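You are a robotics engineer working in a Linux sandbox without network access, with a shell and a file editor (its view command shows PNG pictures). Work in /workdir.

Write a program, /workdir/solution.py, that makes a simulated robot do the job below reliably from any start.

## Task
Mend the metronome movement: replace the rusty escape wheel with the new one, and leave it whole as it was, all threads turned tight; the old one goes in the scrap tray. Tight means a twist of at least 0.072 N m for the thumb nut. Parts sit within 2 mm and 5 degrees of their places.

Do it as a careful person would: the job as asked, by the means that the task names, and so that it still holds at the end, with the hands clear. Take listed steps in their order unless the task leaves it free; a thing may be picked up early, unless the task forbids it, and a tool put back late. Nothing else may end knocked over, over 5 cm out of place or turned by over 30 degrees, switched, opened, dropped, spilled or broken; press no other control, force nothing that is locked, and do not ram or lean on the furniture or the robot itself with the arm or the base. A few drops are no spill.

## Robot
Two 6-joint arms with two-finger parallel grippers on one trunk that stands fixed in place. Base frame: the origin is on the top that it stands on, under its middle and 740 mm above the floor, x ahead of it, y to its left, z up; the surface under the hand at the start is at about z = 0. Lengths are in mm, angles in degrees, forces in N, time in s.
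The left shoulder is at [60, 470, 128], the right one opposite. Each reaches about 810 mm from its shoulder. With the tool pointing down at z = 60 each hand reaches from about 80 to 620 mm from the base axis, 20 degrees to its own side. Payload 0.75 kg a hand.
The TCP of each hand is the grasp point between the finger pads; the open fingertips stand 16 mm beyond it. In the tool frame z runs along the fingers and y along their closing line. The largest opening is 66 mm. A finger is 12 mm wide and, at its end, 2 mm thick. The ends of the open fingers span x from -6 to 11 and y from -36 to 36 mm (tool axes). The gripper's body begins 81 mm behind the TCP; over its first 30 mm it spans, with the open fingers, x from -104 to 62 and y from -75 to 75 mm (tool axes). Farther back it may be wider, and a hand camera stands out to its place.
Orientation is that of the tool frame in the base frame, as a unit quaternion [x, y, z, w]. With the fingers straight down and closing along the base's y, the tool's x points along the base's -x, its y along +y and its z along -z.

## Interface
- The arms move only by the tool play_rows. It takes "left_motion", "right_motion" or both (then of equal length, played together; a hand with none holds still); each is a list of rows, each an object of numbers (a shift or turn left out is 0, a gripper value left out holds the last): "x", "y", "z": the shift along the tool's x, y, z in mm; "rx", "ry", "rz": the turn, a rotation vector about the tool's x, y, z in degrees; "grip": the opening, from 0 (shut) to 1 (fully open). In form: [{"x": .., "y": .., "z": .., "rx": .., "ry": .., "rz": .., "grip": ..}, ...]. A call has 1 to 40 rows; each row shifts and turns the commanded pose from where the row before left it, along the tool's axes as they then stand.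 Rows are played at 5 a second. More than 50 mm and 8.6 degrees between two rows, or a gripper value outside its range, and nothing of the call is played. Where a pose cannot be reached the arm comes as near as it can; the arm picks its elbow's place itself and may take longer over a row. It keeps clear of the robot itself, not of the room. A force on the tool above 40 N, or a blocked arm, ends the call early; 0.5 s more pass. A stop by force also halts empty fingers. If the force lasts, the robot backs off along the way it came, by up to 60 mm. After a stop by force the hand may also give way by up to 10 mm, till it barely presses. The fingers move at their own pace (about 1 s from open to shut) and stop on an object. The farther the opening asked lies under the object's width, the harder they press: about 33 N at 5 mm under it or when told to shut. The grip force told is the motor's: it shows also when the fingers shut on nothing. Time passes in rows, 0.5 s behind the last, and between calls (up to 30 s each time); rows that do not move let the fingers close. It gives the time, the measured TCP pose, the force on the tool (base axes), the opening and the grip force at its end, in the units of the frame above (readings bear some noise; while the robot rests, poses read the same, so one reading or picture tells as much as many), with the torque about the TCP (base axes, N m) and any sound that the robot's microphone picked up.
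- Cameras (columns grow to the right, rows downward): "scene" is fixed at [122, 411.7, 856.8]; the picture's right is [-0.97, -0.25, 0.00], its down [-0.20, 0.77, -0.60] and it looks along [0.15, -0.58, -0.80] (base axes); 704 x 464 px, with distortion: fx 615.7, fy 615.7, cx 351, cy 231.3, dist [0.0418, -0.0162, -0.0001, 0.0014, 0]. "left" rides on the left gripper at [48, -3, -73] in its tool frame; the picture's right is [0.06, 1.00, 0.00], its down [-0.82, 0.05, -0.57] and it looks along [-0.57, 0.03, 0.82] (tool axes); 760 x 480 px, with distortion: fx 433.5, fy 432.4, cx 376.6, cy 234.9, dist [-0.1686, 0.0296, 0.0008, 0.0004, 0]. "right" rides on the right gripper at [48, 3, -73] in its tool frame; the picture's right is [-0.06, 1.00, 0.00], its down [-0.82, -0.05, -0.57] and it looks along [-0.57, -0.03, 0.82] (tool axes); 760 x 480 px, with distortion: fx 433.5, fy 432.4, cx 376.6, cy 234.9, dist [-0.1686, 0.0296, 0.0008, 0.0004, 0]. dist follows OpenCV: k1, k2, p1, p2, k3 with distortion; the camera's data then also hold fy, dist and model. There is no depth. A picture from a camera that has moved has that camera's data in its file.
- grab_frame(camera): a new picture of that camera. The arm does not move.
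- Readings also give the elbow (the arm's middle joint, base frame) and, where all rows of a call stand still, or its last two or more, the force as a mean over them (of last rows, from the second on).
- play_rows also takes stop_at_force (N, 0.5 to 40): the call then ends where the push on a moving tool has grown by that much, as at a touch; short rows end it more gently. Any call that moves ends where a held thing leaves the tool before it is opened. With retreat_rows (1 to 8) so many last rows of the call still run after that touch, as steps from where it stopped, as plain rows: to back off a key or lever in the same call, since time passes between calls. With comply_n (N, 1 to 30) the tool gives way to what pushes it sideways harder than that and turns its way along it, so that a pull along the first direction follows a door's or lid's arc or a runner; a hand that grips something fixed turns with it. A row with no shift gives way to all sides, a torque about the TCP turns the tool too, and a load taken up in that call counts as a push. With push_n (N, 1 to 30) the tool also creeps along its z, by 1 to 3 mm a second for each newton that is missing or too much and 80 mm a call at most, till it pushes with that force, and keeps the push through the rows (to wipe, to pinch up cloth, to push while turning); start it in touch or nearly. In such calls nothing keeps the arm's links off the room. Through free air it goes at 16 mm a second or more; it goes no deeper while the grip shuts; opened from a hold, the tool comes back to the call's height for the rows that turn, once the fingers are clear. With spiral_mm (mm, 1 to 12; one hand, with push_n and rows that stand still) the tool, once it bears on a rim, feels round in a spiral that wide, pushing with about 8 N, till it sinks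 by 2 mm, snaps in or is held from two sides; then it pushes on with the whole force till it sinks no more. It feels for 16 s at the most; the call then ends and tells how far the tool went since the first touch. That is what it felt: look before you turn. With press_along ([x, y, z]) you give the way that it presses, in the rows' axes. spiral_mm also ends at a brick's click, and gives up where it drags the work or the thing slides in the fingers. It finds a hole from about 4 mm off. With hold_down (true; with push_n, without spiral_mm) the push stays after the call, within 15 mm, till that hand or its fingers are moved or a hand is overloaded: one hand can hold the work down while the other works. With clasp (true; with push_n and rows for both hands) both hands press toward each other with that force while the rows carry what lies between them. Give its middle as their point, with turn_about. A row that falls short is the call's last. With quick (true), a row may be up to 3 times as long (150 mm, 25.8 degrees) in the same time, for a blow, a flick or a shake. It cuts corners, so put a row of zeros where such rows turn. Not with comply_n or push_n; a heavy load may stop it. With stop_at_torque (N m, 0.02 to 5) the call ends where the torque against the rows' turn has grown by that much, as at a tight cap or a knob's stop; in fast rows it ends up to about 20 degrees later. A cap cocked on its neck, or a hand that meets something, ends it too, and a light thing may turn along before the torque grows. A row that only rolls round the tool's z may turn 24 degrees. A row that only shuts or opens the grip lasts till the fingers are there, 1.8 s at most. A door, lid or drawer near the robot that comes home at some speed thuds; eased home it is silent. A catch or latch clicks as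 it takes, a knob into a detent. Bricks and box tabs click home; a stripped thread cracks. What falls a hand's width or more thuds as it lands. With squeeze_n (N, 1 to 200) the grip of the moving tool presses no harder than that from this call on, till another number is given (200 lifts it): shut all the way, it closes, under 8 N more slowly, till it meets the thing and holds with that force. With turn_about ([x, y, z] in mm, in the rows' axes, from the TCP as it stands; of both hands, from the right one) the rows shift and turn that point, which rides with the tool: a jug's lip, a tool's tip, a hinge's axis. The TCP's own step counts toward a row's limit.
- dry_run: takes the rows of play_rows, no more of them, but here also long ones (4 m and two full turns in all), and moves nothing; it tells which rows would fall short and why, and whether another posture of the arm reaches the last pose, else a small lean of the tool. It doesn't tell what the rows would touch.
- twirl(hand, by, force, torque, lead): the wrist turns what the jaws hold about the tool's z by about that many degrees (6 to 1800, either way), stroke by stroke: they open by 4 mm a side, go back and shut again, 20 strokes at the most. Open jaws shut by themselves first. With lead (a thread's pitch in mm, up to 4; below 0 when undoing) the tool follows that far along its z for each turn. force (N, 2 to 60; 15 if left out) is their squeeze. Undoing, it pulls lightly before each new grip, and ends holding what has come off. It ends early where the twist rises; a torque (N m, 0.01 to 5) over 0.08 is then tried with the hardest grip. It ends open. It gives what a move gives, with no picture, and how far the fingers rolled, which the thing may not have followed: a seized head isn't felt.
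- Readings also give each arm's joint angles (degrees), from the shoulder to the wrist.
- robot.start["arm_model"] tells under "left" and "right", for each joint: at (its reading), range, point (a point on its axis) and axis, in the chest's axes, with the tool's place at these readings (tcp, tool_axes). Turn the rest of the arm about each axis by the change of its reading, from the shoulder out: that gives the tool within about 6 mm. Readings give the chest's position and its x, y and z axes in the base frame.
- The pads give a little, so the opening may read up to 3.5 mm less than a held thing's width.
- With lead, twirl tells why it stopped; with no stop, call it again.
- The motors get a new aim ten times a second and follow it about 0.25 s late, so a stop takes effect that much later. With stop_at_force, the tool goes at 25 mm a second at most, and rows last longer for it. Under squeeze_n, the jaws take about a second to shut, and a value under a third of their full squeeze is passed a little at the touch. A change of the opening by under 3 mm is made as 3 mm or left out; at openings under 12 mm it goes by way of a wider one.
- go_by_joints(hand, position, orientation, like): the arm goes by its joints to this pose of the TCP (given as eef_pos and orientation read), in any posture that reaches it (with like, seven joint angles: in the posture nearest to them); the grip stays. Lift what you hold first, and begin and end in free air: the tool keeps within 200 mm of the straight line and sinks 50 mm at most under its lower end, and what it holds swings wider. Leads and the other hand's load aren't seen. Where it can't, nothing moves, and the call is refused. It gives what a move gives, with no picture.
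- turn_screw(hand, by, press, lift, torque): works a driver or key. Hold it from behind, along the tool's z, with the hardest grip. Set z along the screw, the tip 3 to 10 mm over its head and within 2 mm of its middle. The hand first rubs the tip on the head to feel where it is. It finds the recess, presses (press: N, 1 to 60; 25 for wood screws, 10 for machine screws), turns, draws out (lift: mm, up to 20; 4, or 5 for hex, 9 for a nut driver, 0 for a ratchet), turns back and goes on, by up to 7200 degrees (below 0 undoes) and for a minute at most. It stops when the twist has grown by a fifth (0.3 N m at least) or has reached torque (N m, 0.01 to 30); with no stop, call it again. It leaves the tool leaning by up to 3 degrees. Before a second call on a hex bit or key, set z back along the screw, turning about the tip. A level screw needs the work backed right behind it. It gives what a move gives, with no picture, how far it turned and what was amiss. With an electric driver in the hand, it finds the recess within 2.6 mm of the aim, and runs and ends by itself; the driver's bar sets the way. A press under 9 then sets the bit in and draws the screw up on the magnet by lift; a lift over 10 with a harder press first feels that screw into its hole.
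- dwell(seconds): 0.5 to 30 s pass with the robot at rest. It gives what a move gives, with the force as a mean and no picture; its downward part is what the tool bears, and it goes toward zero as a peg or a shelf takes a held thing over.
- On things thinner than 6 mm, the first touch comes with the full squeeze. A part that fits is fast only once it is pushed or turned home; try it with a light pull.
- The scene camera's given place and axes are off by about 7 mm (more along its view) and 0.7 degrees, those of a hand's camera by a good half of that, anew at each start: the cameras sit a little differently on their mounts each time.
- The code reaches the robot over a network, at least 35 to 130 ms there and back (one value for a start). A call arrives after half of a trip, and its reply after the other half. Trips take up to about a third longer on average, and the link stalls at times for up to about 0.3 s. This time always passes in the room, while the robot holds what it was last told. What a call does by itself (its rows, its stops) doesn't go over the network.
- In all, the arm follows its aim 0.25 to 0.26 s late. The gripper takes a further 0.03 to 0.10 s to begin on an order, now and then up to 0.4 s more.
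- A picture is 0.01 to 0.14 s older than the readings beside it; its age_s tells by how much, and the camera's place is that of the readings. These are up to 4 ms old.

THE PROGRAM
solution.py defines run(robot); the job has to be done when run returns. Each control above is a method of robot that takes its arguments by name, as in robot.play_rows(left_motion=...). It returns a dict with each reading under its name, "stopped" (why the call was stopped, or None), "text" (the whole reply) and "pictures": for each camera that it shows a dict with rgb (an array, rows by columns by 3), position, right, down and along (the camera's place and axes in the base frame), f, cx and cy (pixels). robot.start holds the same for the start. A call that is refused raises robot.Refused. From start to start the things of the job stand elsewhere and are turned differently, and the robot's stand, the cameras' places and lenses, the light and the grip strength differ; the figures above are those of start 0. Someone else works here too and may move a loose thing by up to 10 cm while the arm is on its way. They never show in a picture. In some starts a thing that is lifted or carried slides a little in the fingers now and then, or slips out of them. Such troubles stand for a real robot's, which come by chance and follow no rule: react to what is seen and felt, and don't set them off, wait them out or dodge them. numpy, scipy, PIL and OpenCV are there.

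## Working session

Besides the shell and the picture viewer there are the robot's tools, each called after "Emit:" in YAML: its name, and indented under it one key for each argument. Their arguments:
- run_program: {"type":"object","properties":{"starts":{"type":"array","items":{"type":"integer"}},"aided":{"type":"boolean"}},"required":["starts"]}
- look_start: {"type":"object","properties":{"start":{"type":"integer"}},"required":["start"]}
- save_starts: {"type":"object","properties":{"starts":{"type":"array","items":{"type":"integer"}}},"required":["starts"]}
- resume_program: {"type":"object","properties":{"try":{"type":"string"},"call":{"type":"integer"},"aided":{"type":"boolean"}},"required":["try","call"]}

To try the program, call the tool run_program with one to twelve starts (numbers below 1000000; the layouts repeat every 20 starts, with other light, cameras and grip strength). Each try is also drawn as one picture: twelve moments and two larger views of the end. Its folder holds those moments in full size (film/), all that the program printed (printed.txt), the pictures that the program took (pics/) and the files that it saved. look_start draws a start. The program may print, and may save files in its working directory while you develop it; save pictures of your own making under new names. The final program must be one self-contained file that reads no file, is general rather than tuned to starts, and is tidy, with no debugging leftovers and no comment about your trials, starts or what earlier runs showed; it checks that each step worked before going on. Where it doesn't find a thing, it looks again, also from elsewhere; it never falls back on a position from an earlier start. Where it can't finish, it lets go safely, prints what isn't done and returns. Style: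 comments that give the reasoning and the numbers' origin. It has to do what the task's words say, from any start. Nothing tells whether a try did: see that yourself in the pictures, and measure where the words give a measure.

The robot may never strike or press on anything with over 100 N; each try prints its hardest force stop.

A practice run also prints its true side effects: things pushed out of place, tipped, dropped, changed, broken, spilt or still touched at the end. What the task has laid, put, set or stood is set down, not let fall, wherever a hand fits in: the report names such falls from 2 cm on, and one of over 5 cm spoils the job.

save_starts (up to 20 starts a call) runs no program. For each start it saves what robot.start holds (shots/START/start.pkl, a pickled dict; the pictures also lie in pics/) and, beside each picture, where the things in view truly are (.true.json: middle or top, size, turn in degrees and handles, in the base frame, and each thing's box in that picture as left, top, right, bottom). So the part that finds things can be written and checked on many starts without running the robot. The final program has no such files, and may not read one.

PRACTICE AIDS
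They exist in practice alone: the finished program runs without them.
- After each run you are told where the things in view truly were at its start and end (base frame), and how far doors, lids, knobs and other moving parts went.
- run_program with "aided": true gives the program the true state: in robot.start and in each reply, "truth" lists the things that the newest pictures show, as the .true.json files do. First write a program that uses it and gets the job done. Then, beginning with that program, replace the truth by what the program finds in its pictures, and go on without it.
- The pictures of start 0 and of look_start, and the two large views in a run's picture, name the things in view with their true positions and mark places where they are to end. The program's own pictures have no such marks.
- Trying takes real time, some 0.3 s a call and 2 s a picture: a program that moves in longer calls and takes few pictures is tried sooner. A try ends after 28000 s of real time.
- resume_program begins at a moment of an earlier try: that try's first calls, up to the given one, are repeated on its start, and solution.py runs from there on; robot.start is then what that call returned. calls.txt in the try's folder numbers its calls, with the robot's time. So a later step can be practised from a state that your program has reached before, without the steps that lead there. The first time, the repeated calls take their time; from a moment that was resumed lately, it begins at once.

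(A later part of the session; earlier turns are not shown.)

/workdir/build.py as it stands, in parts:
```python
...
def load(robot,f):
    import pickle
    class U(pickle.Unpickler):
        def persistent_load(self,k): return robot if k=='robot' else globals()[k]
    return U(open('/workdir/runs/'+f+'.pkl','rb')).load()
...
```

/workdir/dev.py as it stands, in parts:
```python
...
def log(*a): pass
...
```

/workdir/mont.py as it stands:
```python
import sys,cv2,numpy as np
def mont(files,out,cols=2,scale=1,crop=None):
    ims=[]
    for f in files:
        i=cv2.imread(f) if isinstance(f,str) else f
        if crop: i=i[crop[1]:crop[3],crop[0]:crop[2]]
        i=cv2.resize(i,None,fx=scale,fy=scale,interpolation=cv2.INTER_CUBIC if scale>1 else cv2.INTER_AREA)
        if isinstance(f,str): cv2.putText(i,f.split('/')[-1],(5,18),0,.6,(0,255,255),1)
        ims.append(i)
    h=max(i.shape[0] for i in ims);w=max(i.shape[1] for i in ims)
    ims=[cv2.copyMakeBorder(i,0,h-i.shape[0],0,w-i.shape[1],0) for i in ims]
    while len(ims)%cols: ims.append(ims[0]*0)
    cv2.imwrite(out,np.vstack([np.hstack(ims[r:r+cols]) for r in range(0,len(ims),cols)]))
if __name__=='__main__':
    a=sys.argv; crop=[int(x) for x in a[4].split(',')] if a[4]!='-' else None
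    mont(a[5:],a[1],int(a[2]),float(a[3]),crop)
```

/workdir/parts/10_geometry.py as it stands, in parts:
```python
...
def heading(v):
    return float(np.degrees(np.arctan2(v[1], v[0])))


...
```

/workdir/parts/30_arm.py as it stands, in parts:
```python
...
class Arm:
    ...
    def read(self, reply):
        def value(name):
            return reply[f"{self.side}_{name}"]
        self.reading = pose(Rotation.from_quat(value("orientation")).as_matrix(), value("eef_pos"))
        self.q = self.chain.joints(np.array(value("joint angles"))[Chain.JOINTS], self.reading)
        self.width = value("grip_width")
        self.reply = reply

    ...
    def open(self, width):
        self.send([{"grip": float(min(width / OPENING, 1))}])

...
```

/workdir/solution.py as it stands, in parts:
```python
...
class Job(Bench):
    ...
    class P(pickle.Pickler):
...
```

Emit:
run_program:
  starts: [23,27,28,32,34,36,38,49,57,46,40,51]

```text
start 23: the program ran to its end; ended at 1639 s after 844 calls; force stops 0; side effects: none; picture: runs/034_start23/film.png
truly, at the start (base frame, mm): spring barrel middle [300.0, 40.0, 45.0], turned -90.0 degrees; centre wheel middle [294.0, 17.0, 45.0], turned -90.0 degrees; new wheel middle [237.0, -83.0, 25.0], turned -103.0 degrees; front plate middle [300.0, 20.0, 66.0], turned -90.0 degrees; thumb nut middle [279.0, 58.0, 66.0], turned -90.0 degrees; thumb nut middle [321.0, 58.0, 66.0], turned -90.0 degrees; thumb nut middle [281.0, -19.0, 66.0], turned -90.0 degrees; rusty escape wheel middle [304.0, 1.0, 45.0], turned -90.0 degrees; scrap tray top [380.0, -115.0, 17.0], turned -90.0 degrees; metronome case middle [388.0, -242.0, 58.0], turned 0.0 degrees; scrap tray middle [380.0, -115.0, 23.0], turned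 -90.0 degrees; movement frame middle [300.0, 20.0, 41.0], turned -90.0 degrees; metronome workboard middle [335.0, 20.0, 13.0], turned -90.0 degrees; metronome leaflet middle [611.0, -73.0, 133.0], turned -91.0 degrees
truly, at the end (base frame, mm): spring barrel middle [299.0, 41.0, 45.0], turned -92.0 degrees; centre wheel middle [292.0, 18.0, 45.0], turned -92.0 degrees; front plate middle [298.0, 21.0, 66.0], turned -92.0 degrees; thumb nut middle [278.0, 60.0, 66.0], turned 136.0 degrees; thumb nut middle [320.0, 58.0, 66.0], turned -58.0 degrees; thumb nut middle [278.0, -17.0, 66.0], turned 130.0 degrees; rusty escape wheel middle [377.0, -116.0, 29.0], turned -102.0 degrees; scrap tray top [380.0, -115.0, 17.0], turned -90.0 degrees; metronome case middle [388.0, -242.0, 58.0], turned 0.0 degrees; scrap tray middle [380.0, -115.0, 23.0], turned -90.0 degrees; teal t-shirt middle [308.0, -631.0, 32.0], its own corners (two of the hem, then the upper outer ends) [[229.0, -635.0, 1.0], [301.0, -627.0, 1.0], [358.0, -729.0, 1.0], [253.0, -554.0, 1.0]], the middle of its top edge [392.0, -653.0, 5.0], 20% lying open; movement frame middle [298.0, 21.0, 41.0], turned -92.0 degrees; metronome workboard middle [335.0, 20.0, 13.0], turned -90.0 degrees; metronome leaflet middle [611.0, -73.0, 133.0], turned -91.0 degrees
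Trying again: something is in the hand's way.
The movement is mended.

start 27: the program ran to its end; ended at 1490 s after 741 calls; force stops 0; side effects: none; picture: runs/034_start27/film.png
truly, at the start (base frame, mm): spring barrel middle [300.0, 90.0, 45.0], turned -90.0 degrees; centre wheel middle [294.0, 67.0, 45.0], turned -90.0 degrees; new wheel middle [201.0, -51.0, 25.0], turned 117.0 degrees; front plate middle [300.0, 70.0, 66.0], turned -90.0 degrees; thumb nut middle [279.0, 108.0, 66.0], turned -90.0 degrees; thumb nut middle [321.0, 108.0, 66.0], turned -90.0 degrees; thumb nut middle [281.0, 31.0, 66.0], turned -90.0 degrees; rusty escape wheel middle [304.0, 51.0, 45.0], turned -90.0 degrees; scrap tray top [380.0, -65.0, 17.0], turned -90.0 degrees; metronome case middle [387.0, -192.0, 58.0], turned 0.0 degrees; scrap tray middle [380.0, -65.0, 23.0], turned -90.0 degrees; movement frame middle [300.0, 70.0, 41.0], turned -90.0 degrees; metronome workboard middle [335.0, 70.0, 13.0], turned -90.0 degrees; metronome leaflet middle [605.0, 94.0, 133.0], turned -90.0 degrees
truly, at the end (base frame, mm): spring barrel middle [299.0, 91.0, 45.0], turned -91.0 degrees; centre wheel middle [293.0, 67.0, 45.0], turned -91.0 degrees; front plate middle [299.0, 71.0, 66.0], turned -91.0 degrees; thumb nut middle [278.0, 109.0, 66.0], turned 47.0 degrees; thumb nut middle [320.0, 108.0, 66.0], turned 129.0 degrees; thumb nut middle [280.0, 32.0, 66.0], turned 65.0 degrees; rusty escape wheel middle [365.0, -39.0, 29.0], turned -86.0 degrees; scrap tray top [380.0, -65.0, 17.0], turned -90.0 degrees; metronome case middle [388.0, -192.0, 58.0], turned 0.0 degrees; teal t-shirt middle [308.0, -581.0, 32.0], its own corners (two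 of the hem, then the upper outer ends) [[229.0, -585.0, 1.0], [301.0, -577.0, 1.0], [357.0, -679.0, 1.0], [253.0, -504.0, 1.0]], the middle of its top edge [392.0, -603.0, 5.0], 20% lying open; movement frame middle [299.0, 71.0, 41.0], turned -91.0 degrees; metronome workboard middle [335.0, 70.0, 13.0], turned -90.0 degrees; scrap tray middle [380.0, -65.0, 23.0], turned -90.0 degrees; metronome leaflet middle [605.0, 94.0, 133.0], turned -90.0 degrees
Trying again: thumb nut 2 is not where it was.
The movement is mended.

start 28: the program ran to its end; ended at 1602 s after 787 calls; force stops 0; side effects: none; picture: runs/034_start28/film.png
truly, at the start (base frame, mm): new wheel middle [203.0, -86.0, 25.0], turned -29.0 degrees; front plate middle [300.0, 20.0, 66.0], turned -90.0 degrees; thumb nut middle [279.0, 58.0, 66.0], turned -90.0 degrees; thumb nut middle [321.0, 58.0, 66.0], turned -90.0 degrees; thumb nut middle [281.0, -19.0, 66.0], turned -90.0 degrees; rusty escape wheel middle [304.0, 1.0, 45.0], turned -90.0 degrees; scrap tray top [380.0, -115.0, 17.0], turned -90.0 degrees; metronome case middle [387.0, -242.0, 58.0], turned 0.0 degrees; movement frame middle [300.0, 20.0, 41.0], turned -90.0 degrees; scrap tray middle [380.0, -115.0, 23.0], turned -90.0 degrees; metronome workboard middle [335.0, 20.0, 13.0], turned -90.0 degrees; metronome leaflet middle [622.0, 27.0, 133.0], turned -90.0 degrees
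truly, at the end (base frame, mm): front plate middle [299.0, 19.0, 66.0], turned -91.0 degrees; thumb nut middle [279.0, 58.0, 66.0], turned 100.0 degrees; thumb nut middle [321.0, 58.0, 66.0], turned 28.0 degrees; thumb nut middle [280.0, -19.0, 66.0], turned 113.0 degrees; rusty escape wheel middle [377.0, -116.0, 29.0], turned -87.0 degrees; scrap tray top [380.0, -116.0, 17.0], turned -90.0 degrees; metronome case middle [388.0, -242.0, 58.0], turned 0.0 degrees; scrap tray middle [380.0, -116.0, 23.0], turned -90.0 degrees; teal t-shirt middle [308.0, -631.0, 32.0], its own corners (two of the hem, then the upper outer ends) [[229.0, -635.0, 1.0], [301.0, -627.0, 1.0], [357.0, -729.0, 1.0], [253.0, -554.0, 1.0]], the middle of its top edge [392.0, -653.0, 5.0], 20% lying open; movement frame middle [299.0, 20.0, 41.0], turned -91.0 degrees; metronome workboard middle [335.0, 20.0, 13.0], turned -90.0 degrees; white plug middle [255.0, 671.0, 6.0], turned 121.0 degrees; green plug middle [225.0, 663.0, 7.0], turned 166.0 degrees; green plug middle [185.0, 663.0, 7.0], turned 130.0 degrees; blue plug middle [155.0, 663.0, 7.0], turned 170.0 degrees; blue plug middle [115.0, 663.0, 7.0], turned 31.0 degrees
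The movement is mended.

start 32: the program ran to its end; ended at 1534 s after 743 calls; force stops 0; side effects: none; picture: runs/034_start32/film.png
truly, at the start (base frame, mm): spring barrel middle [300.0, 90.0, 45.0], turned -90.0 degrees; centre wheel middle [294.0, 67.0, 45.0], turned -90.0 degrees; new wheel middle [198.0, -85.0, 25.0], turned -1.0 degrees; front plate middle [300.0, 70.0, 66.0], turned -90.0 degrees; thumb nut middle [279.0, 108.0, 66.0], turned -90.0 degrees; thumb nut middle [321.0, 108.0, 66.0], turned -90.0 degrees; thumb nut middle [281.0, 31.0, 66.0], turned -90.0 degrees; rusty escape wheel middle [304.0, 51.0, 45.0], turned -90.0 degrees; scrap tray top [380.0, -65.0, 17.0], turned -90.0 degrees; metronome case middle [387.0, -192.0, 58.0], turned 0.0 degrees; scrap tray middle [380.0, -65.0, 23.0], turned -90.0 degrees; movement frame middle [300.0, 70.0, 41.0], turned -90.0 degrees; metronome workboard middle [335.0, 70.0, 13.0], turned -90.0 degrees; metronome leaflet middle [597.0, 57.0, 133.0], turned -90.0 degrees
truly, at the end (base frame, mm): spring barrel middle [300.0, 90.0, 45.0], turned -91.0 degrees; centre wheel middle [294.0, 66.0, 45.0], turned -91.0 degrees; front plate middle [300.0, 69.0, 66.0], turned -90.0 degrees; thumb nut middle [279.0, 108.0, 66.0], turned 121.0 degrees; thumb nut middle [321.0, 108.0, 66.0], turned 64.0 degrees; thumb nut middle [281.0, 31.0, 66.0], turned 100.0 degrees; rusty escape wheel middle [367.0, -39.0, 29.0], turned -87.0 degrees; scrap tray top [380.0, -65.0, 17.0], turned -90.0 degrees; metronome case middle [388.0, -192.0, 58.0], turned 0.0 degrees; teal t-shirt middle [308.0, -581.0, 32.0], its own corners (two of the hem, then the upper outer ends) [[229.0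, -585.0, 1.0], [301.0, -577.0, 1.0], [357.0, -679.0, 1.0], [253.0, -504.0, 1.0]], the middle of its top edge [392.0, -603.0, 5.0], 20% lying open; movement frame middle [300.0, 70.0, 41.0], turned -91.0 degrees; metronome workboard middle [335.0, 70.0, 13.0], turned -90.0 degrees; scrap tray middle [380.0, -65.0, 23.0], turned -90.0 degrees; metronome leaflet middle [597.0, 57.0, 133.0], turned -90.0 degrees
Trying again: the front plate is not where it was.
The movement is mended.

start 34: the program ran to its end; ended at 1535 s after 731 calls; force stops 0; side effects: none; picture: runs/034_start34/film.png
truly, at the start (base frame, mm): spring barrel middle [300.0, 90.0, 45.0], turned -90.0 degrees; centre wheel middle [294.0, 67.0, 45.0], turned -90.0 degrees; new wheel middle [198.0, -80.0, 25.0], turned -76.0 degrees; front plate middle [300.0, 70.0, 66.0], turned -90.0 degrees; thumb nut middle [279.0, 108.0, 66.0], turned -90.0 degrees; thumb nut middle [321.0, 108.0, 66.0], turned -90.0 degrees; thumb nut middle [281.0, 31.0, 66.0], turned -90.0 degrees; rusty escape wheel middle [304.0, 51.0, 45.0], turned -90.0 degrees; scrap tray top [380.0, -65.0, 17.0], turned -90.0 degrees; scrap tray middle [380.0, -65.0, 23.0], turned -90.0 degrees; metronome case middle [388.0, -192.0, 58.0], turned 0.0 degrees; movement frame middle [300.0, 70.0, 41.0], turned -90.0 degrees; metronome workboard middle [335.0, 70.0, 13.0], turned -90.0 degrees; metronome leaflet middle [606.0, 72.0, 133.0], turned -89.0 degrees
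truly, at the end (base frame, mm): spring barrel middle [300.0, 90.0, 45.0], turned -90.0 degrees; centre wheel middle [294.0, 66.0, 45.0], turned -91.0 degrees; front plate middle [300.0, 70.0, 66.0], turned -90.0 degrees; thumb nut middle [279.0, 107.0, 66.0], turned 112.0 degrees; thumb nut middle [321.0, 108.0, 66.0], turned 82.0 degrees; thumb nut middle [281.0, 30.0, 66.0], turned 93.0 degrees; rusty escape wheel middle [366.0, -40.0, 29.0], turned -86.0 degrees; scrap tray top [380.0, -65.0, 17.0], turned -90.0 degrees; metronome case middle [388.0, -192.0, 58.0], turned 0.0 degrees; teal t-shirt middle [308.0, -581.0, 32.0], its own corners (two of the hem, then the upper outer ends) [[229.0, -585.0, 1.0], [301.0, -577.0, 1.0], [358.0, -679.0, 1.0], [253.0, -504.0, 1.0]], the middle of its top edge [392.0, -603.0, 5.0], 20% lying open; movement frame middle [300.0, 70.0, 41.0], turned -90.0 degrees; metronome workboard middle [335.0, 70.0, 13.0], turned -90.0 degrees; scrap tray middle [380.0, -65.0, 23.0], turned -90.0 degrees; metronome leaflet middle [606.0, 72.0, 133.0], turned -89.0 degrees
The movement is mended.

start 36: the program ran to its end; ended at 1508 s after 711 calls; force stops 0; side effects: none; picture: runs/034_start36/film.png
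truly, at the start (base frame, mm): spring barrel middle [300.0, 90.0, 45.0], turned -90.0 degrees; centre wheel middle [294.0, 67.0, 45.0], turned -90.0 degrees; new wheel middle [216.0, -46.0, 25.0], turned 60.0 degrees; front plate middle [300.0, 70.0, 66.0], turned -90.0 degrees; thumb nut middle [279.0, 108.0, 66.0], turned -90.0 degrees; thumb nut middle [321.0, 108.0, 66.0], turned -90.0 degrees; thumb nut middle [281.0, 31.0, 66.0], turned -90.0 degrees; rusty escape wheel middle [304.0, 51.0, 45.0], turned -90.0 degrees; scrap tray top [380.0, -65.0, 17.0], turned -90.0 degrees; metronome case middle [388.0, -192.0, 58.0], turned 0.0 degrees; scrap tray middle [380.0, -65.0, 23.0], turned -90.0 degrees; movement frame middle [300.0, 70.0, 41.0], turned -90.0 degrees; metronome workboard middle [335.0, 70.0, 13.0], turned -90.0 degrees; metronome leaflet middle [611.0, 69.0, 133.0], turned -90.0 degrees
truly, at the end (base frame, mm): spring barrel middle [300.0, 90.0, 45.0], turned -91.0 degrees; centre wheel middle [293.0, 67.0, 45.0], turned -91.0 degrees; new wheel middle [303.0, 52.0, 45.0], turned 88.0 degrees; front plate middle [299.0, 71.0, 66.0], turned -90.0 degrees; thumb nut middle [279.0, 109.0, 66.0], turned 77.0 degrees; thumb nut middle [321.0, 108.0, 66.0], turned 63.0 degrees; thumb nut middle [280.0, 32.0, 66.0], turned 81.0 degrees; rusty escape wheel middle [368.0, -40.0, 29.0], turned -87.0 degrees; scrap tray top [380.0, -65.0, 17.0], turned -90.0 degrees; metronome case middle [388.0, -192.0, 58.0], turned 0.0 degrees; teal t-shirt middle [308.0, -581.0, 32.0], its own corners (two of the hem, then the upper outer ends) [[229.0, -585.0, 1.0], [301.0, -577.0, 1.0], [358.0, -679.0, 1.0], [253.0, -504.0, 1.0]], the middle of its top edge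 [392.0, -603.0, 5.0], 20% lying open; movement frame middle [299.0, 70.0, 41.0], turned -91.0 degrees; metronome workboard middle [335.0, 70.0, 13.0], turned -90.0 degrees; scrap tray middle [380.0, -65.0, 23.0], turned -90.0 degrees; metronome leaflet middle [611.0, 69.0, 133.0], turned -90.0 degrees
The movement is mended.

start 38: the program ran to its end; ended at 1772 s after 904 calls; force stops 0; side effects: none; picture: runs/034_start38/film.png
truly, at the start (base frame, mm): spring barrel middle [300.0, -10.0, 45.0], turned -90.0 degrees; centre wheel middle [294.0, -33.0, 45.0], turned -90.0 degrees; new wheel middle [209.0, -167.0, 25.0], turned 16.0 degrees; front plate middle [300.0, -30.0, 66.0], turned -90.0 degrees; thumb nut middle [279.0, 8.0, 66.0], turned -90.0 degrees; thumb nut middle [321.0, 8.0, 66.0], turned -90.0 degrees; thumb nut middle [281.0, -69.0, 66.0], turned -90.0 degrees; rusty escape wheel middle [304.0, -49.0, 45.0], turned -90.0 degrees; scrap tray top [380.0, -165.0, 17.0], turned -90.0 degrees; movement frame middle [300.0, -30.0, 41.0], turned -90.0 degrees; metronome workboard middle [335.0, -30.0, 13.0], turned -90.0 degrees; metronome case middle [388.0, -292.0, 58.0], turned 0.0 degrees; scrap tray middle [380.0, -165.0, 23.0], turned -90.0 degrees; metronome leaflet middle [607.0, -74.0, 133.0], turned -90.0 degrees
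truly, at the end (base frame, mm): spring barrel middle [291.0, -16.0, 45.0], turned -85.0 degrees; centre wheel middle [288.0, -40.0, 45.0], turned -85.0 degrees; new wheel middle [299.0, -55.0, 45.0], turned -86.0 degrees; front plate middle [293.0, -36.0, 66.0], turned -85.0 degrees; thumb nut middle [269.0, 0.0, 66.0], turned -26.0 degrees; thumb nut middle [311.0, 4.0, 66.0], turned -33.0 degrees; thumb nut middle [278.0, -77.0, 66.0], turned 9.0 degrees; rusty escape wheel middle [378.0, -165.0, 29.0], turned -90.0 degrees; scrap tray top [380.0, -165.0, 17.0], turned -90.0 degrees; metronome case middle [388.0, -292.0, 58.0], turned 0.0 degrees; scrap tray middle [380.0, -165.0, 23.0], turned -90.0 degrees; movement frame middle [293.0, -36.0, 41.0], turned -85.0 degrees; metronome workboard middle [335.0, -30.0, 13.0], turned -90.0 degrees; teal t-shirt middle [308.0, -681.0, 32.0], its own corners (two of the hem, then the upper outer ends) [[229.0, -685.0, 1.0], [301.0, -677.0, 1.0], [358.0, -779.0, 1.0], [254.0, -604.0, 1.0]], the middle of its top edge [392.0, -703.0, 5.0], 20% lying open; metronome leaflet middle [607.0, -74.0, 133.0], turned -90.0 degrees
The movement is mended.

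start 49: the program ran to its end; ended at 1468 s after 733 calls; force stops 0; side effects: none; picture: runs/034_start49/film.png
truly, at the start (base frame, mm): spring barrel middle [300.0, 140.0, 45.0], turned -90.0 degrees; new wheel middle [279.0, 31.0, 25.0], turned 66.0 degrees; front plate middle [300.0, 120.0, 66.0], turned -90.0 degrees; thumb nut middle [279.0, 158.0, 66.0], turned -90.0 degrees; thumb nut middle [321.0, 158.0, 66.0], turned -90.0 degrees; thumb nut middle [281.0, 81.0, 66.0], turned -90.0 degrees; rusty escape wheel middle [304.0, 101.0, 45.0], turned -90.0 degrees; scrap tray top [364.0, -12.0, 17.0], turned 12.0 degrees; metronome case middle [387.0, -142.0, 58.0], turned 0.0 degrees; scrap tray middle [364.0, -12.0, 23.0], turned 12.0 degrees; movement frame middle [300.0, 120.0, 41.0], turned -90.0 degrees; metronome workboard middle [335.0, 120.0, 13.0], turned -90.0 degrees; metronome leaflet middle [612.0, 48.0, 133.0], turned -89.0 degrees
truly, at the end (base frame, mm): spring barrel middle [301.0, 139.0, 45.0], turned -90.0 degrees; front plate middle [301.0, 118.0, 66.0], turned -90.0 degrees; thumb nut middle [280.0, 157.0, 66.0], turned 106.0 degrees; thumb nut middle [322.0, 157.0, 66.0], turned 59.0 degrees; thumb nut middle [281.0, 80.0, 66.0], turned 89.0 degrees; rusty escape wheel middle [363.0, -8.0, 29.0], turned -84.0 degrees; scrap tray top [364.0, -12.0, 17.0], turned 12.0 degrees; metronome case middle [388.0, -142.0, 58.0], turned 0.0 degrees; teal t-shirt middle [308.0, -531.0, 32.0], its own corners (two of the hem, then the upper outer ends) [[229.0, -535.0, 1.0], [301.0, -527.0, 1.0], [357.0, -629.0, 1.0], [253.0, -454.0, 1.0]], the middle of its top edge [392.0, -553.0, 5.0], 20% lying open;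 movement frame middle [301.0, 119.0, 41.0], turned -90.0 degrees; metronome workboard middle [335.0, 120.0, 13.0], turned -90.0 degrees; scrap tray middle [364.0, -12.0, 23.0], turned 12.0 degrees
The movement is mended.

start 57: the program ran to its end; ended at 1616 s after 809 calls; force stops 0; side effects: none; picture: runs/034_start57/film.png
truly, at the start (base frame, mm): spring barrel middle [300.0, -10.0, 45.0], turned -90.0 degrees; centre wheel middle [294.0, -33.0, 45.0], turned -90.0 degrees; new wheel middle [243.0, -151.0, 25.0], turned -90.0 degrees; front plate middle [300.0, -30.0, 66.0], turned -90.0 degrees; thumb nut middle [279.0, 8.0, 66.0], turned -90.0 degrees; thumb nut middle [321.0, 8.0, 66.0], turned -90.0 degrees; thumb nut middle [281.0, -69.0, 66.0], turned -90.0 degrees; rusty escape wheel middle [304.0, -49.0, 45.0], turned -90.0 degrees; scrap tray top [362.0, -159.0, 17.0], turned 177.0 degrees; metronome case middle [387.0, -292.0, 58.0], turned 0.0 degrees; movement frame middle [300.0, -30.0, 41.0], turned -90.0 degrees; metronome workboard middle [335.0, -30.0, 13.0], turned -90.0 degrees; scrap tray middle [362.0, -159.0, 23.0], turned 177.0 degrees; metronome leaflet middle [612.0, -46.0, 133.0], turned -88.0 degrees
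truly, at the end (base frame, mm): spring barrel middle [299.0, -11.0, 45.0], turned -90.0 degrees; centre wheel middle [293.0, -35.0, 45.0], turned -90.0 degrees; new wheel middle [303.0, -50.0, 45.0], turned -179.0 degrees; front plate middle [300.0, -32.0, 66.0], turned -90.0 degrees; thumb nut middle [278.0, 7.0, 66.0], turned -161.0 degrees; thumb nut middle [320.0, 7.0, 66.0], turned -71.0 degrees; thumb nut middle [281.0, -70.0, 66.0], turned 33.0 degrees; rusty escape wheel middle [364.0, -163.0, 29.0], turned -85.0 degrees; scrap tray top [362.0, -159.0, 17.0], turned 177.0 degrees; metronome case middle [388.0, -292.0, 58.0], turned 0.0 degrees; scrap tray middle [362.0, -159.0, 23.0], turned 177.0 degrees; movement frame middle [299.0, -31.0, 41.0], turned -90.0 degrees; metronome workboard middle [335.0, -30.0, 13.0], turned -90.0 degrees; teal t-shirt middle [308.0, -681.0, 32.0], its own corners (two of the hem, then the upper outer ends) [[229.0, -685.0, 1.0], [301.0, -677.0, 1.0], [357.0, -779.0, 1.0], [253.0, -604.0, 1.0]], the middle of its top edge [392.0, -703.0, 5.0], 20% lying open; metronome leaflet middle [612.0, -46.0, 133.0], turned -88.0 degrees
The movement is mended.

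start 46: the program ran to its end; ended at 1642 s after 774 calls; force stops 0; side effects: none; picture: runs/034_start46/film.png
truly, at the start (base frame, mm): spring barrel middle [300.0, 90.0, 45.0], turned -90.0 degrees; new wheel middle [173.0, -85.0, 8.0], turned -16.0 degrees; front plate middle [300.0, 70.0, 66.0], turned -90.0 degrees; thumb nut middle [279.0, 108.0, 66.0], turned -90.0 degrees; thumb nut middle [321.0, 108.0, 66.0], turned -90.0 degrees; thumb nut middle [281.0, 31.0, 66.0], turned -90.0 degrees; rusty escape wheel middle [304.0, 51.0, 45.0], turned -90.0 degrees; scrap tray top [380.0, -65.0, 17.0], turned -90.0 degrees; metronome case middle [388.0, -192.0, 58.0], turned 0.0 degrees; scrap tray middle [380.0, -65.0, 23.0], turned -90.0 degrees; movement frame middle [300.0, 70.0, 41.0], turned -90.0 degrees; metronome workboard middle [335.0, 70.0, 13.0], turned -90.0 degrees; metronome leaflet middle [607.0, 10.0, 133.0], turned -93.0 degrees
truly, at the end (base frame, mm): spring barrel middle [300.0, 89.0, 45.0], turned -90.0 degrees; front plate middle [301.0, 69.0, 66.0], turned -91.0 degrees; thumb nut middle [279.0, 108.0, 66.0], turned -5.0 degrees; thumb nut middle [321.0, 107.0, 66.0], turned 97.0 degrees; thumb nut middle [281.0, 31.0, 66.0], turned 66.0 degrees; rusty escape wheel middle [369.0, -44.0, 29.0], turned -87.0 degrees; scrap tray top [380.0, -65.0, 17.0], turned -90.0 degrees; metronome case middle [388.0, -192.0, 58.0], turned 0.0 degrees; teal t-shirt middle [308.0, -581.0, 32.0], its own corners (two of the hem, then the upper outer ends) [[229.0, -585.0, 1.0], [301.0, -577.0, 1.0], [358.0, -679.0, 1.0], [253.0, -504.0, 1.0]], the middle of its top edge [392.0, -603.0, 5.0], 20% lying open; movement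 frame middle [300.0, 69.0, 41.0], turned -90.0 degrees; metronome workboard middle [335.0, 70.0, 13.0], turned -90.0 degrees; scrap tray middle [380.0, -65.0, 23.0], turned -90.0 degrees
Trying again: thumb nut 2 is not where it was.
The movement is mended.

start 40: the program ran to its end; ended at 1771 s after 911 calls; force stops 0; side effects: none; picture: runs/034_start40/film.png
truly, at the start (base frame, mm): spring barrel middle [300.0, -10.0, 45.0], turned -90.0 degrees; centre wheel middle [294.0, -33.0, 45.0], turned -90.0 degrees; new wheel middle [181.0, -59.0, 12.0], turned -10.0 degrees; front plate middle [300.0, -30.0, 66.0], turned -90.0 degrees; thumb nut middle [279.0, 8.0, 66.0], turned -90.0 degrees; thumb nut middle [321.0, 8.0, 66.0], turned -90.0 degrees; thumb nut middle [281.0, -69.0, 66.0], turned -90.0 degrees; rusty escape wheel middle [304.0, -49.0, 45.0], turned -90.0 degrees; scrap tray top [380.0, -165.0, 17.0], turned -90.0 degrees; metronome case middle [388.0, -292.0, 58.0], turned 0.0 degrees; scrap tray middle [380.0, -165.0, 23.0], turned -90.0 degrees; movement frame middle [300.0, -30.0, 41.0], turned -90.0 degrees; metronome workboard middle [335.0, -30.0, 13.0], turned -90.0 degrees; metronome leaflet middle [613.0, -15.0, 133.0], turned -89.0 degrees
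truly, at the end (base frame, mm): spring barrel middle [299.0, -10.0, 45.0], turned -89.0 degrees; centre wheel middle [293.0, -34.0, 45.0], turned -89.0 degrees; new wheel middle [304.0, -49.0, 45.0], turned -173.0 degrees; front plate middle [299.0, -31.0, 66.0], turned -89.0 degrees; thumb nut middle [278.0, 7.0, 66.0], turned -84.0 degrees; thumb nut middle [320.0, 8.0, 66.0], turned -17.0 degrees; thumb nut middle [281.0, -70.0, 66.0], turned 36.0 degrees; rusty escape wheel middle [381.0, -165.0, 29.0], turned -87.0 degrees; scrap tray top [381.0, -164.0, 17.0], turned -90.0 degrees; metronome case middle [388.0, -292.0, 58.0], turned 0.0 degrees; scrap tray middle [381.0, -164.0, 23.0], turned -90.0 degrees; movement frame middle [299.0, -30.0, 41.0], turned -89.0 degrees; metronome workboard middle [335.0, -30.0, 13.0], turned -90.0 degrees; teal t-shirt middle [308.0, -681.0, 32.0], its own corners (two of the hem, then the upper outer ends) [[229.0, -685.0, 1.0], [301.0, -677.0, 1.0], [358.0, -779.0, 1.0], [254.0, -604.0, 1.0]], the middle of its top edge [392.0, -703.0, 5.0], 20% lying open
The movement is mended.

start 51: the program ran to its end; ended at 1678 s after 822 calls; force stops 0; side effects: none; picture: runs/034_start51/film.png
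truly, at the start (base frame, mm): spring barrel middle [300.0, 40.0, 45.0], turned -90.0 degrees; centre wheel middle [294.0, 17.0, 45.0], turned -90.0 degrees; new wheel middle [283.0, -69.0, 25.0], turned 100.0 degrees; front plate middle [300.0, 20.0, 66.0], turned -90.0 degrees; thumb nut middle [279.0, 58.0, 66.0], turned -90.0 degrees; thumb nut middle [321.0, 58.0, 66.0], turned -90.0 degrees; thumb nut middle [281.0, -19.0, 66.0], turned -90.0 degrees; rusty escape wheel middle [304.0, 1.0, 45.0], turned -90.0 degrees; scrap tray top [380.0, -115.0, 17.0], turned -90.0 degrees; metronome case middle [387.0, -242.0, 58.0], turned 0.0 degrees; scrap tray middle [380.0, -115.0, 23.0], turned -90.0 degrees; movement frame middle [300.0, 20.0, 41.0], turned -90.0 degrees; metronome workboard middle [335.0, 20.0, 13.0], turned -90.0 degrees; metronome leaflet middle [599.0, 34.0, 133.0], turned -90.0 degrees
truly, at the end (base frame, mm): spring barrel middle [299.0, 41.0, 45.0], turned -90.0 degrees; centre wheel middle [293.0, 17.0, 45.0], turned -90.0 degrees; front plate middle [300.0, 19.0, 66.0], turned -90.0 degrees; thumb nut middle [278.0, 59.0, 66.0], turned 121.0 degrees; thumb nut middle [320.0, 59.0, 66.0], turned 14.0 degrees; thumb nut middle [280.0, -18.0, 66.0], turned 74.0 degrees; rusty escape wheel middle [378.0, -117.0, 29.0], turned -86.0 degrees; scrap tray top [380.0, -115.0, 17.0], turned -90.0 degrees; metronome case middle [388.0, -242.0, 58.0], turned 0.0 degrees; scrap tray middle [380.0, -115.0, 23.0], turned -90.0 degrees; teal t-shirt middle [308.0, -631.0, 32.0], its own corners (two of the hem, then the upper outer ends) [[229.0, -635.0, 1.0], [301.0, -627.0, 1.0], [357.0, -729.0, 1.0], [253.0, -554.0, 1.0]], the middle of its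 top edge [392.0, -653.0, 5.0], 20% lying open; movement frame middle [299.0, 21.0, 41.0], turned -90.0 degrees; metronome workboard middle [335.0, 20.0, 13.0], turned -90.0 degrees; white plug middle [295.0, 671.0, 6.0], turned 165.0 degrees; white plug middle [255.0, 671.0, 6.0], turned 121.0 degrees; green plug middle [225.0, 663.0, 7.0], turned 166.0 degrees
Trying again: thumb nut 1 is not where it was.
The movement is mended.
```

```bash
cd /workdir; for s in 27 32 46 51; do echo "== $s"; grep -E "^(STEP|TROUBLE|examined|pick|spot)" runs/034_start$s/log.txt | grep -B4 -A5 TROUBLE | cut -c1-130 | sed -E 's/ +/ /g'; done; echo; grep -B14 -A3 TROUBLE runs/034_start23/log.txt | cut -c1-150
```

```text
== 27
pick thumb nut 1 0.657 83 [ 0.23 0.07 -0.05 0. -0. 0. ]
STEP refit thumb nut 2 1 t 1029.8
examined thumb nut 2 [273.76 170.29 23.2 ] 0.781 165 [273.13 170.82 12.93] 0.056 0.007 1.0
pick thumb nut 2 0.0 82 [ 0. 0. -0. 0. 0. 0.]
TROUBLE thumb nut 2 is not where it was
STEP refit thumb nut 2 2 t 1053.6
examined thumb nut 2 [273.15 170.82 23.93] 0.0 0 [0. 0. 0.] 0.0 0.0 0.0
examined thumb nut 2 [216. 176. 13.] 0.869 165 [215.04 179.93 13.13] 0.058 0.001 1.0
pick thumb nut 2 0.701 82 [-0.24 0.12 0.02 -0.01 0.01 -0. ]
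pick thumb nut 2 0.523 82 [-0.15 0.15 0.02 -0.01 -0.02 0. ]
== 32
pick the new wheel 0.748 308 [ 0.21 0.05 -0.11 0.03 -0.05 -0.1 ]
STEP refit the front plate 1 t 761.9
examined the front plate [414.13 98.05 15.26] 0.876 1063 [414.42 98.05 12.13] 0.796 0.022 1.0
pick the front plate 0.028 263 [-3.01 -2.84 -0.01 -0. -0. 0.02]
TROUBLE the front plate is not where it was
STEP refit the front plate 2 t 783.0
examined the front plate [414.45 98.03 14.03] 0.383 918 [391.92 72.52 12.23] 2.717 -90.147 0.6782988
examined the front plate [384. 58. 13.] 0.865 1000 [384.81 53.94 12.55] 0.232 -0.428 1.0
pick the front plate 0.883 282 [-0.09 -0.06 0.05 -0.16 -0.36 -0.12]
pick the front plate 0.876 272 [-0.17 0.29 0.04 -0.18 -0.28 -0.01]
== 46
pick thumb nut 1 0.684 82 [ 0.77 -0.49 -0.02 0.02 -0. -0. ]
STEP refit thumb nut 2 1 t 1150.2
examined thumb nut 2 [287.46 171.94 24.14] 0.744 166 [287.4 172.17 13.22] 0.084 0.001 0.94578314
pick thumb nut 2 0.0 79 [-4.76 -3.08 -0.01 0. 0. 0. ]
TROUBLE thumb nut 2 is not where it was
STEP refit thumb nut 2 2 t 1175.3
examined thumb nut 2 [287.41 172.18 24.22] 0.0 0 [0. 0. 0.] 0.0 0.0 0.0
examined thumb nut 2 [284. -64. 13.] 0.0 0 [0. 0. 0.] 0.0 0.0 0.0
examined thumb nut 2 [372. 214. 13.] 0.0 0 [0. 0. 0.] 0.0 0.0 0.0
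examined thumb nut 2 [220. 130. 13.] 0.793 165 [216.81 135.78 12.84] 0.097 -0.003 1.0
== 51
pick the front plate 0.833 258 [-0.05 0.14 0.22 -0.37 0.11 -0.03]
STEP refit thumb nut 1 1 t 1015.4
examined thumb nut 1 [217.32 82.68 24.46] 0.807 166 [217.05 83.17 12.79] 0.048 0.001 1.0
pick thumb nut 1 0.043 82 [-0.47 0.18 -0. 0. 0. -0. ]
TROUBLE thumb nut 1 is not where it was
STEP refit thumb nut 1 2 t 1043.5
examined thumb nut 1 [217.06 83.17 23.79] 0.464 142 [251.77 76.69 19.78] 78.515 -84.29 0.63829786
examined thumb nut 1 [218. 162. 13.] 0.847 166 [215.76 163.69 12.64] 0.097 0.004 0.9939759
pick thumb nut 1 0.76 83 [ 0.43 -0.27 -0.01 -0. -0.01 0. ]
pick thumb nut 1 0.701 82 [ 0.12 0.21 -0.01 -0. 0.01 -0. ]

hold thumb nut 1 13.3 tight 0.566 48 [-0.04 -0.29 -0.02  0.04  0.02  0.  ] wide 0.675 [ 0.06 -0.77 -1.07  0.74  1.38  0.  ]
sight 0.76 418 sigma [1.  1.  0.5 0.5] moved [0.23 0.17 0.27 0.11] play [-0.21 -0.37  0.19]
play left 5 t 1046.9 pos [263.84 -20.56  97.04] el 55.836 w 13.3 
snap 117 m
hold thumb nut 1 13.3 tight 0.568 49 [ 0.16 -0.37 -0.01  0.01 -0.01  0.02] wide 0.642 [ 0.13 -1.39 -2.14  0.17  0.96  0.01]
sight 0.77 407 sigma [1.  1.  0.5 0.5] moved [0.21 0.14 0.11 0.06] play [-0.18 -0.35  0.24]
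play left 3 t 1048.5 pos [264.81 -19.3   86.74] el 58.642 w 13.3 
play left 3 t 1049.7 pos [264.42 -19.1   85.56] el 58.903 w 13.3 
play left 3 t 1050.8 pos [264.42 -19.45  85.55] el 59.007 w 13.3 
play left 3 t 1052.0 pos [264.12 -18.77  86.1 ] el 59.031 w 13.3 
play left 3 t 1053.1 pos [264.26 -19.52  87.36] el 58.845 w 13.3 
play left 3 t 1054.3 pos [264.24 -19.39  87.44] el 58.9 w 13.3 
play left 3 t 1055.4 pos [264.44 -19.6   87.94] el 58.925 w 13.3 
play left 3 t 1056.6 pos [264.33 -19.29  88.22] el 58.912 w 13.3 
TROUBLE something is in the hand's way
STEP refit thumb nut 1 2 t 1056.6
CHECKPOINT refit_0_2 t 1056.6
play left 4 t 1057.9 pos [264.78 -20.11 100.34] el 56.723 w 13.3 
```

```bash
cd /workdir && cat > v2.py <<'E'
from dev import *
import re
run=sys.argv[1]; step=None; last=None
for l in open(f'runs/{run}/log.txt'):
    if l.startswith('STEP'): step=l.strip()
    if l.startswith('sight'):
        mv=np.array(re.search(r'moved \[(.*?)\]',l)[1].split(),float)
        if mv[0]>1.3 or mv[3]>1.2: print(step,'|',last,'|',l[:100].strip())
    if l.startswith('snap'): last=l.strip()
E
python v2.py 034_start38 | sed -E 's/ +/ /g'; ./sm 034_start38 1500
```

```text
STEP prepare 1 t 0.0 | snap 2 m | sight 0.745 1010 sigma [5.34 1.54 0.57 0.5 ] moved [1.43 0.78 0.24 0.07] play [0. 0. 0.]
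STEP prepare 1 t 0.0 | snap 8 m | sight 0.909 744 sigma [9.01 2.27 0.59 0.5 ] moved [2.48 1.37 0.23 0.1 ] play [0. 0. 0.]
STEP refit thumb nut 2 1 t 1310.3 | snap 165 m | sight 0.767 386 sigma [1. 1. 0.5 0.63] moved [1.23 0.18 0.02 1.32] play [ 0.11 0.72 -0.12]
== runs/034_start38/
prepare 1@0;set_aside n3 1@198;set_aside n2 1@396;set_aside n1 1@617;set_aside pl 1@806;scrap 1@851;refit new 1@919;hover new [-0.3 0.45 1. ];rest new [ 0.45 -0.67 -0.46];refit pl 1@1010;hover pl [0.48 0.49 2.31];rest pl [-0.03 0.44 0.21];refit n1 1@1111;hover n1 [-0.23 -0.29 2.16];rest n1 [-0.47 -0.11 4.92];refit n2 1@1310;hover n2 [0.21 0.62 2.39];rest n2 [-0.02 0.48 3.9 ];refit n3 1@1533;hover n3 [0.37 0.38 2.63];rest n3 [-0.86 -0.59 4.05];inspect 1@1743;leave 1@1767;
```

```bash
cd /workdir && cat > v2.py <<'E'
from dev import *
import re
run=sys.argv[1]; prev=None; out=[]
marks={}
for l in open(f'runs/{run}/log.txt'):
    if l.startswith('STEP'): st=l.split(' t ')[0][5:].replace('thumb nut ','n')
    if l.startswith('snap'): marks[int(l.split()[1])]=st
last=None
for f in sorted(glob.glob(f'runs/{run}/s[0-9]*_*.pkl')):
    d=pickle.load(open(f,'rb')); n=int(f.split('/')[-1][1:4]); P=np.r_[d['place'][:2,3],heading(d['place'][:3,0])]
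    if marks[n]!=last: out.append('\n'+marks[n]+' '+d['side'][0]+':'); last=marks[n]
    if prev is None or np.abs(P-prev).max()>0.5: out.append(f'{n}({P[0]:.1f},{P[1]:.1f},{P[2]:.1f})'); prev=P
print(' '.join(out))
E
python v2.py 034_start38; grep -E "^(turn)" runs/034_start38/log.txt | head -12 | cut -c1-130
```

```text
prepare 1 l: 1(0.0,0.0,0.0) 2(300.8,-26.7,-1.4) 3(302.1,-27.1,0.3) 4(301.9,-27.7,0.1) 7(0.0,0.0,0.0) 8(300.0,-33.6,-1.8) 9(298.3,-31.0,-0.3) 10(298.9,-31.4,-0.4) 
set_aside n3 1 r: 44(299.5,-31.7,-1.1) 47(299.5,-31.2,-1.1) 54(299.2,-31.7,-0.8) 
set_aside n2 1 r: 61(299.0,-32.3,-0.6) 66(297.5,-33.2,1.0) 
set_aside n1 1 r: 
set_aside the front plate 1 r: 
scrap 1 r: 
refit the new wheel 1 r: 
refit the front plate 1 r: 
refit n1 1 r: 
refit n2 1 r: 159(297.2,-33.8,1.4) 164(296.3,-34.4,2.3) 165(295.5,-35.0,2.9) 
refit n3 1 r: 166(294.3,-35.9,4.3) 178(293.7,-37.2,4.2) 
inspect 1 r: 180(292.8,-37.9,4.7)
turn thumb nut 3 -163.206 162.966 False w 13.2 28.9 [0.23, -0.01, -0.07]
turn thumb nut 3 -162.808 162.97 False w 13.1 29.2 [-0.01, 0.04, -0.02]
turn thumb nut 3 -162.903 162.688 False w 13.1 29.4 [0.2, -0.04, -0.06]
turn thumb nut 3 -162.812 162.688 False w 13.4 12.9 [0.31, -0.07, -0.03]
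turn thumb nut 3 -162.979 162.889 False w 13.4 14.2 [-0.22, 0.25, -0.01]
turn thumb nut 3 -162.885 162.698 False w 13.4 13.0 [-0.18, 0.19, 0.0]
turn thumb nut 3 -162.504 162.706 False w 13.4 14.6 [0.04, 0.0, 0.02]
turn thumb nut 3 -162.499 162.594 False w 13.4 13.6 [0.18, -0.03, -0.08]
turn thumb nut 3 -162.603 162.483 False w 13.4 13.1 [-0.17, 0.21, -0.04]
turn thumb nut 2 -163.099 162.692 False w 13.8 29.1 [0.24, 0.05, -0.07]
turn thumb nut 2 -162.886 162.913 False w 13.1 29.0 [0.22, -0.03, -0.05]
turn thumb nut 2 -162.506 162.594 False w 13.1 28.5 [-0.06, 0.12, -0.08]
```

```bash
cd /workdir && python -c "
import cv2
im=cv2.imread('runs/034_start38/film.png'); print(im.shape); cv2.imwrite('v.png',cv2.resize(im[600:],None,fx=1.4,fy=1.4,interpolation=cv2.INTER_CUBIC))"; ls runs/034_start38/film; python - <<'E'
import json,glob
f=sorted(glob.glob('/workdir/shots/0/pics/*scene*.true.json'))[0]
d=json.load(open(f)); 
for t in (d if isinstance(d,list) else d.get('things',d)): print(json.dumps(t)[:330])
E
```

```text
(1000, 1280, 3)
00_0s.png
01_63s.png
02_104s.png
03_180s.png
04_280s.png
05_435s.png
06_602s.png
07_871s.png
08_1024s.png
09_1269s.png
10_1488s.png
11_1772s.png
{"name": "spring barrel", "centre": [300.0, -10.0, 45.0], "size": [38.0, 36.0, 24.0], "yaw": -90.0, "tilt": 0, "foot_top_z": [33.0, 57.0], "box": [290, 315, 309, 321]}
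{"name": "new wheel", "centre": [181.0, -59.0, 12.0], "size": [23.0, 22.0, 24.0], "yaw": -10.0, "tilt": 0, "foot_top_z": [0.0, 24.0], "box": [378, 296, 394, 312]}
{"name": "front plate", "centre": [300.0, -30.0, 66.0], "size": [91.0, 54.0, 16.0], "yaw": -90.0, "tilt": 0, "foot_top_z": [58.0, 75.0], "box": [279, 263, 331, 320]}
{"name": "thumb nut", "centre": [279.0, 8.0, 66.0], "size": [15.0, 15.0, 11.0], "yaw": -90.0, "tilt": 0, "foot_top_z": [60.0, 71.0], "box": [306, 306, 316, 318]}
{"name": "thumb nut", "centre": [321.0, 8.0, 66.0], "size": [15.0, 15.0, 11.0], "yaw": -90.0, "tilt": 0, "foot_top_z": [60.0, 71.0], "box": [278, 299, 289, 311]}
{"name": "thumb nut", "centre": [281.0, -69.0, 66.0], "size": [15.0, 15.0, 11.0], "yaw": -90.0, "tilt": 0, "foot_top_z": [60.0, 71.0], "box": [319, 262, 329, 273]}
{"name": "rusty escape wheel", "centre": [304.0, -49.0, 45.0], "size": [23.0, 22.0, 24.0], "yaw": -90.0, "tilt": 0, "foot_top_z": [33.0, 57.0], "box": [298, 274, 306, 282]}
{"name": "scrap tray", "top": [380.0, -165.0, 17.0], "size": [94.0, 74.0], "yaw": -90.0}
{"name": "metronome case", "centre": [387.0, -292.0, 58.0], "size": [195.0, 90.0, 90.0], "yaw": 0.0, "tilt": 0, "foot_top_z": [13.0, 103.0], "box": [250, 128, 361, 201]}
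{"name": "scrap tray", "centre": [380.0, -165.0, 23.0], "size": [100.0, 80.0, 20.0], "yaw": -90.0, "tilt": 0, "foot_top_z": [13.0, 33.0], "box": [264, 194, 315, 254]}
{"name": "movement frame", "centre": [300.0, -30.0, 41.0], "size": [120.0, 84.0, 56.0], "yaw": -90.0, "tilt": 0, "foot_top_z": [13.0, 69.0], "box": [272, 262, 342, 344]}
{"name": "metronome workboard", "centre": [335.0, -30.0, 13.0], "size": [640.0, 300.0, 25.0], "yaw": -90.0, "tilt": 0, "foot_top_z": [0.0, 25.0], "box": [108, 140, 418, 467]}
{"name": "metronome leaflet", "centre": [613.0, -16.0, 133.0], "size": [420.0, 193.0, 265.0], "yaw": -89.0, "tilt": 0, "foot_top_z": [0.0, 265.0], "box": [-9, 55, 184, 412]}
```

View /workdir/v.png

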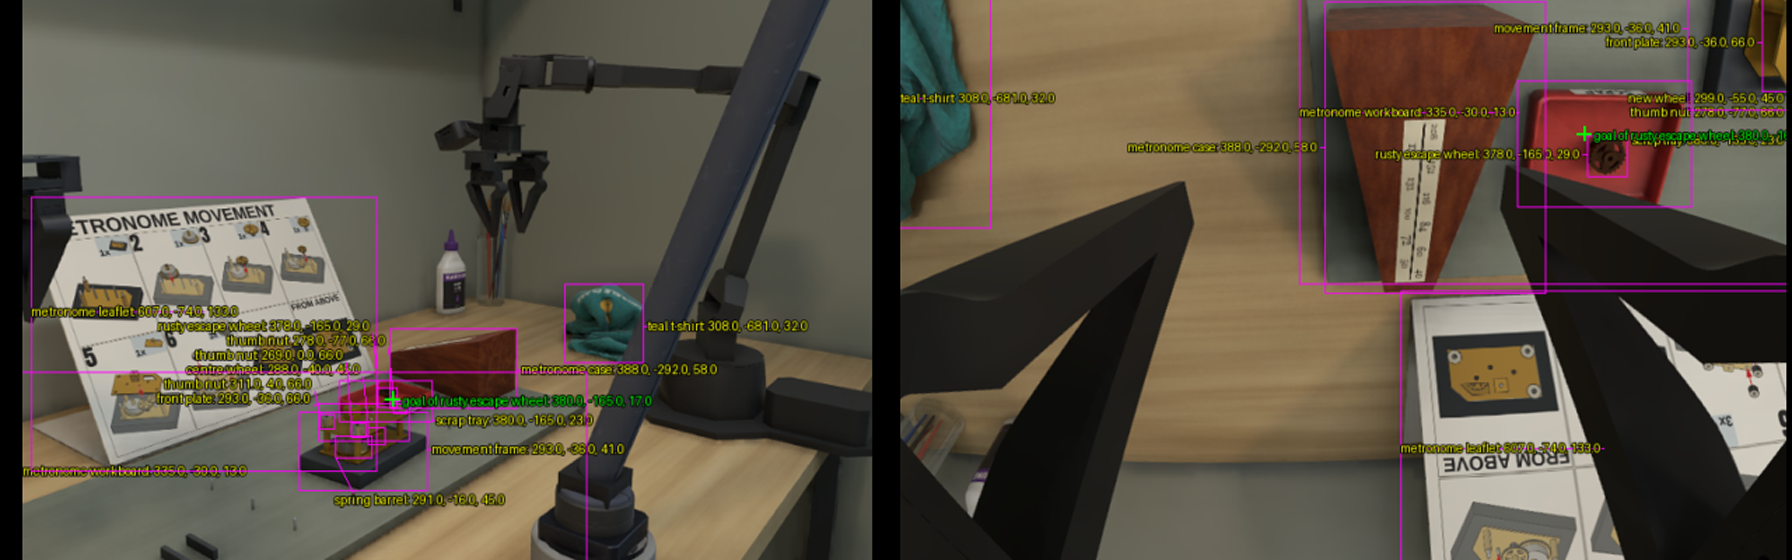

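```bash
cd /workdir && for d in runs/03[34]*/; do python - $d <<'E'
import sys,re
import numpy as np
d=sys.argv[1]; L=open(d+'log.txt').read().split('\n')
def arr(s): return np.array(s.split(),float)
old=[arr(re.findall(r'\[(.*?)\]',l)[0]) for l in L if l.startswith('gauge the rusty')]
new=[arr(re.findall(r'\[(.*?)\]',l)[0]) for l in L if l.startswith('gauge the new')]
hold=[arr(re.findall(r'\[(.*?)\]',l)[0])[5] for l in L if l.startswith('hold the new')]
play=[l for l in L if l.startswith('sight')][-1].split('play')[1]
print(d[5:-1],'old',[round(o[5],1) for o in old],'new',[round(o[5],1) for o in new],'hold turn',hold[-6:],'play',play)
E
done 2>&1 | sed 's/np.float64//g; s/[()]//g'
```

```text
033_start22 old [0.2] new [86.2] hold turn [-0.36, -0.55, -0.46, -0.82] play  [ 0.49 -0.71  0.02]
033_start25 old [0.4] new [3.8] hold turn [0.17, 0.1, 0.38, 0.45, 2.77] play  [ 0.23 -0.28 -0.12]
033_start33 old [0.4] new [-2.2] hold turn [-0.15, -0.23, -0.25] play  [ 0.57 -0.71 -0.13]
033_start35 old [0.3] new [4.6] hold turn [0.46, 0.42, 0.37, 1.99] play  [ 0.07 -0.68 -0.08]
033_start39 old [0.2] new [0.1] hold turn [-0.01, 0.17, 0.22] play  [ 0.63 -0.87 -0.04]
033_start41 old [0.4] new [-2.0] hold turn [-0.54, -0.59, -0.66] play  [-0.21  0.34  0.46]
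034_start23 old [0.3] new [-1.5] hold turn [-0.62, -0.49, -0.49] play  [-0.16  0.    0.19]
034_start27 old [0.3] new [-0.6] hold turn [-0.18, -0.22, -0.31] play  [-0.39  0.27 -0.01]
034_start28 old [0.4] new [1.5] hold turn [0.45, 0.77, 0.61] play  [-0.71 -0.64  0.09]
034_start32 old [0.2] new [5.6] hold turn [0.11, 0.19, 0.14] play  [-0.02 -0.34  0.09]
034_start34 old [0.4] new [86.3] hold turn [-0.52, -0.54, -0.74] play  [0.14 0.37 0.05]
034_start36 old [0.3] new [-0.9] hold turn [-0.12, -0.11, -0.16] play  [0.   0.54 0.28]
034_start38 old [0.3] new [-0.8] hold turn [-0.24, -0.24, -0.28] play  [-0.03  0.43 -0.23]
034_start40 old [0.3] new [5.8] hold turn [0.4, 0.49, 0.52] play  [0.05 0.17 0.13]
034_start46 old [0.3] new [1.3] hold turn [-0.11, 0.03, 0.07, 0.16, 0.08] play  [ 0.49  0.29 -0.17]
034_start49 old [0.3] new [80.5] hold turn [-0.21, -0.1, -0.21] play  [ 0.25 -0.25 -0.19]
034_start51 old [0.3] new [-2.1] hold turn [-0.3, -0.46, -0.52] play  [ 0.52 -0.69 -0.03]
034_start57 old [0.2] new [1.1] hold turn [0.9, 0.95, 1.14] play  [ 0.01 -0.54 -0.09]
```

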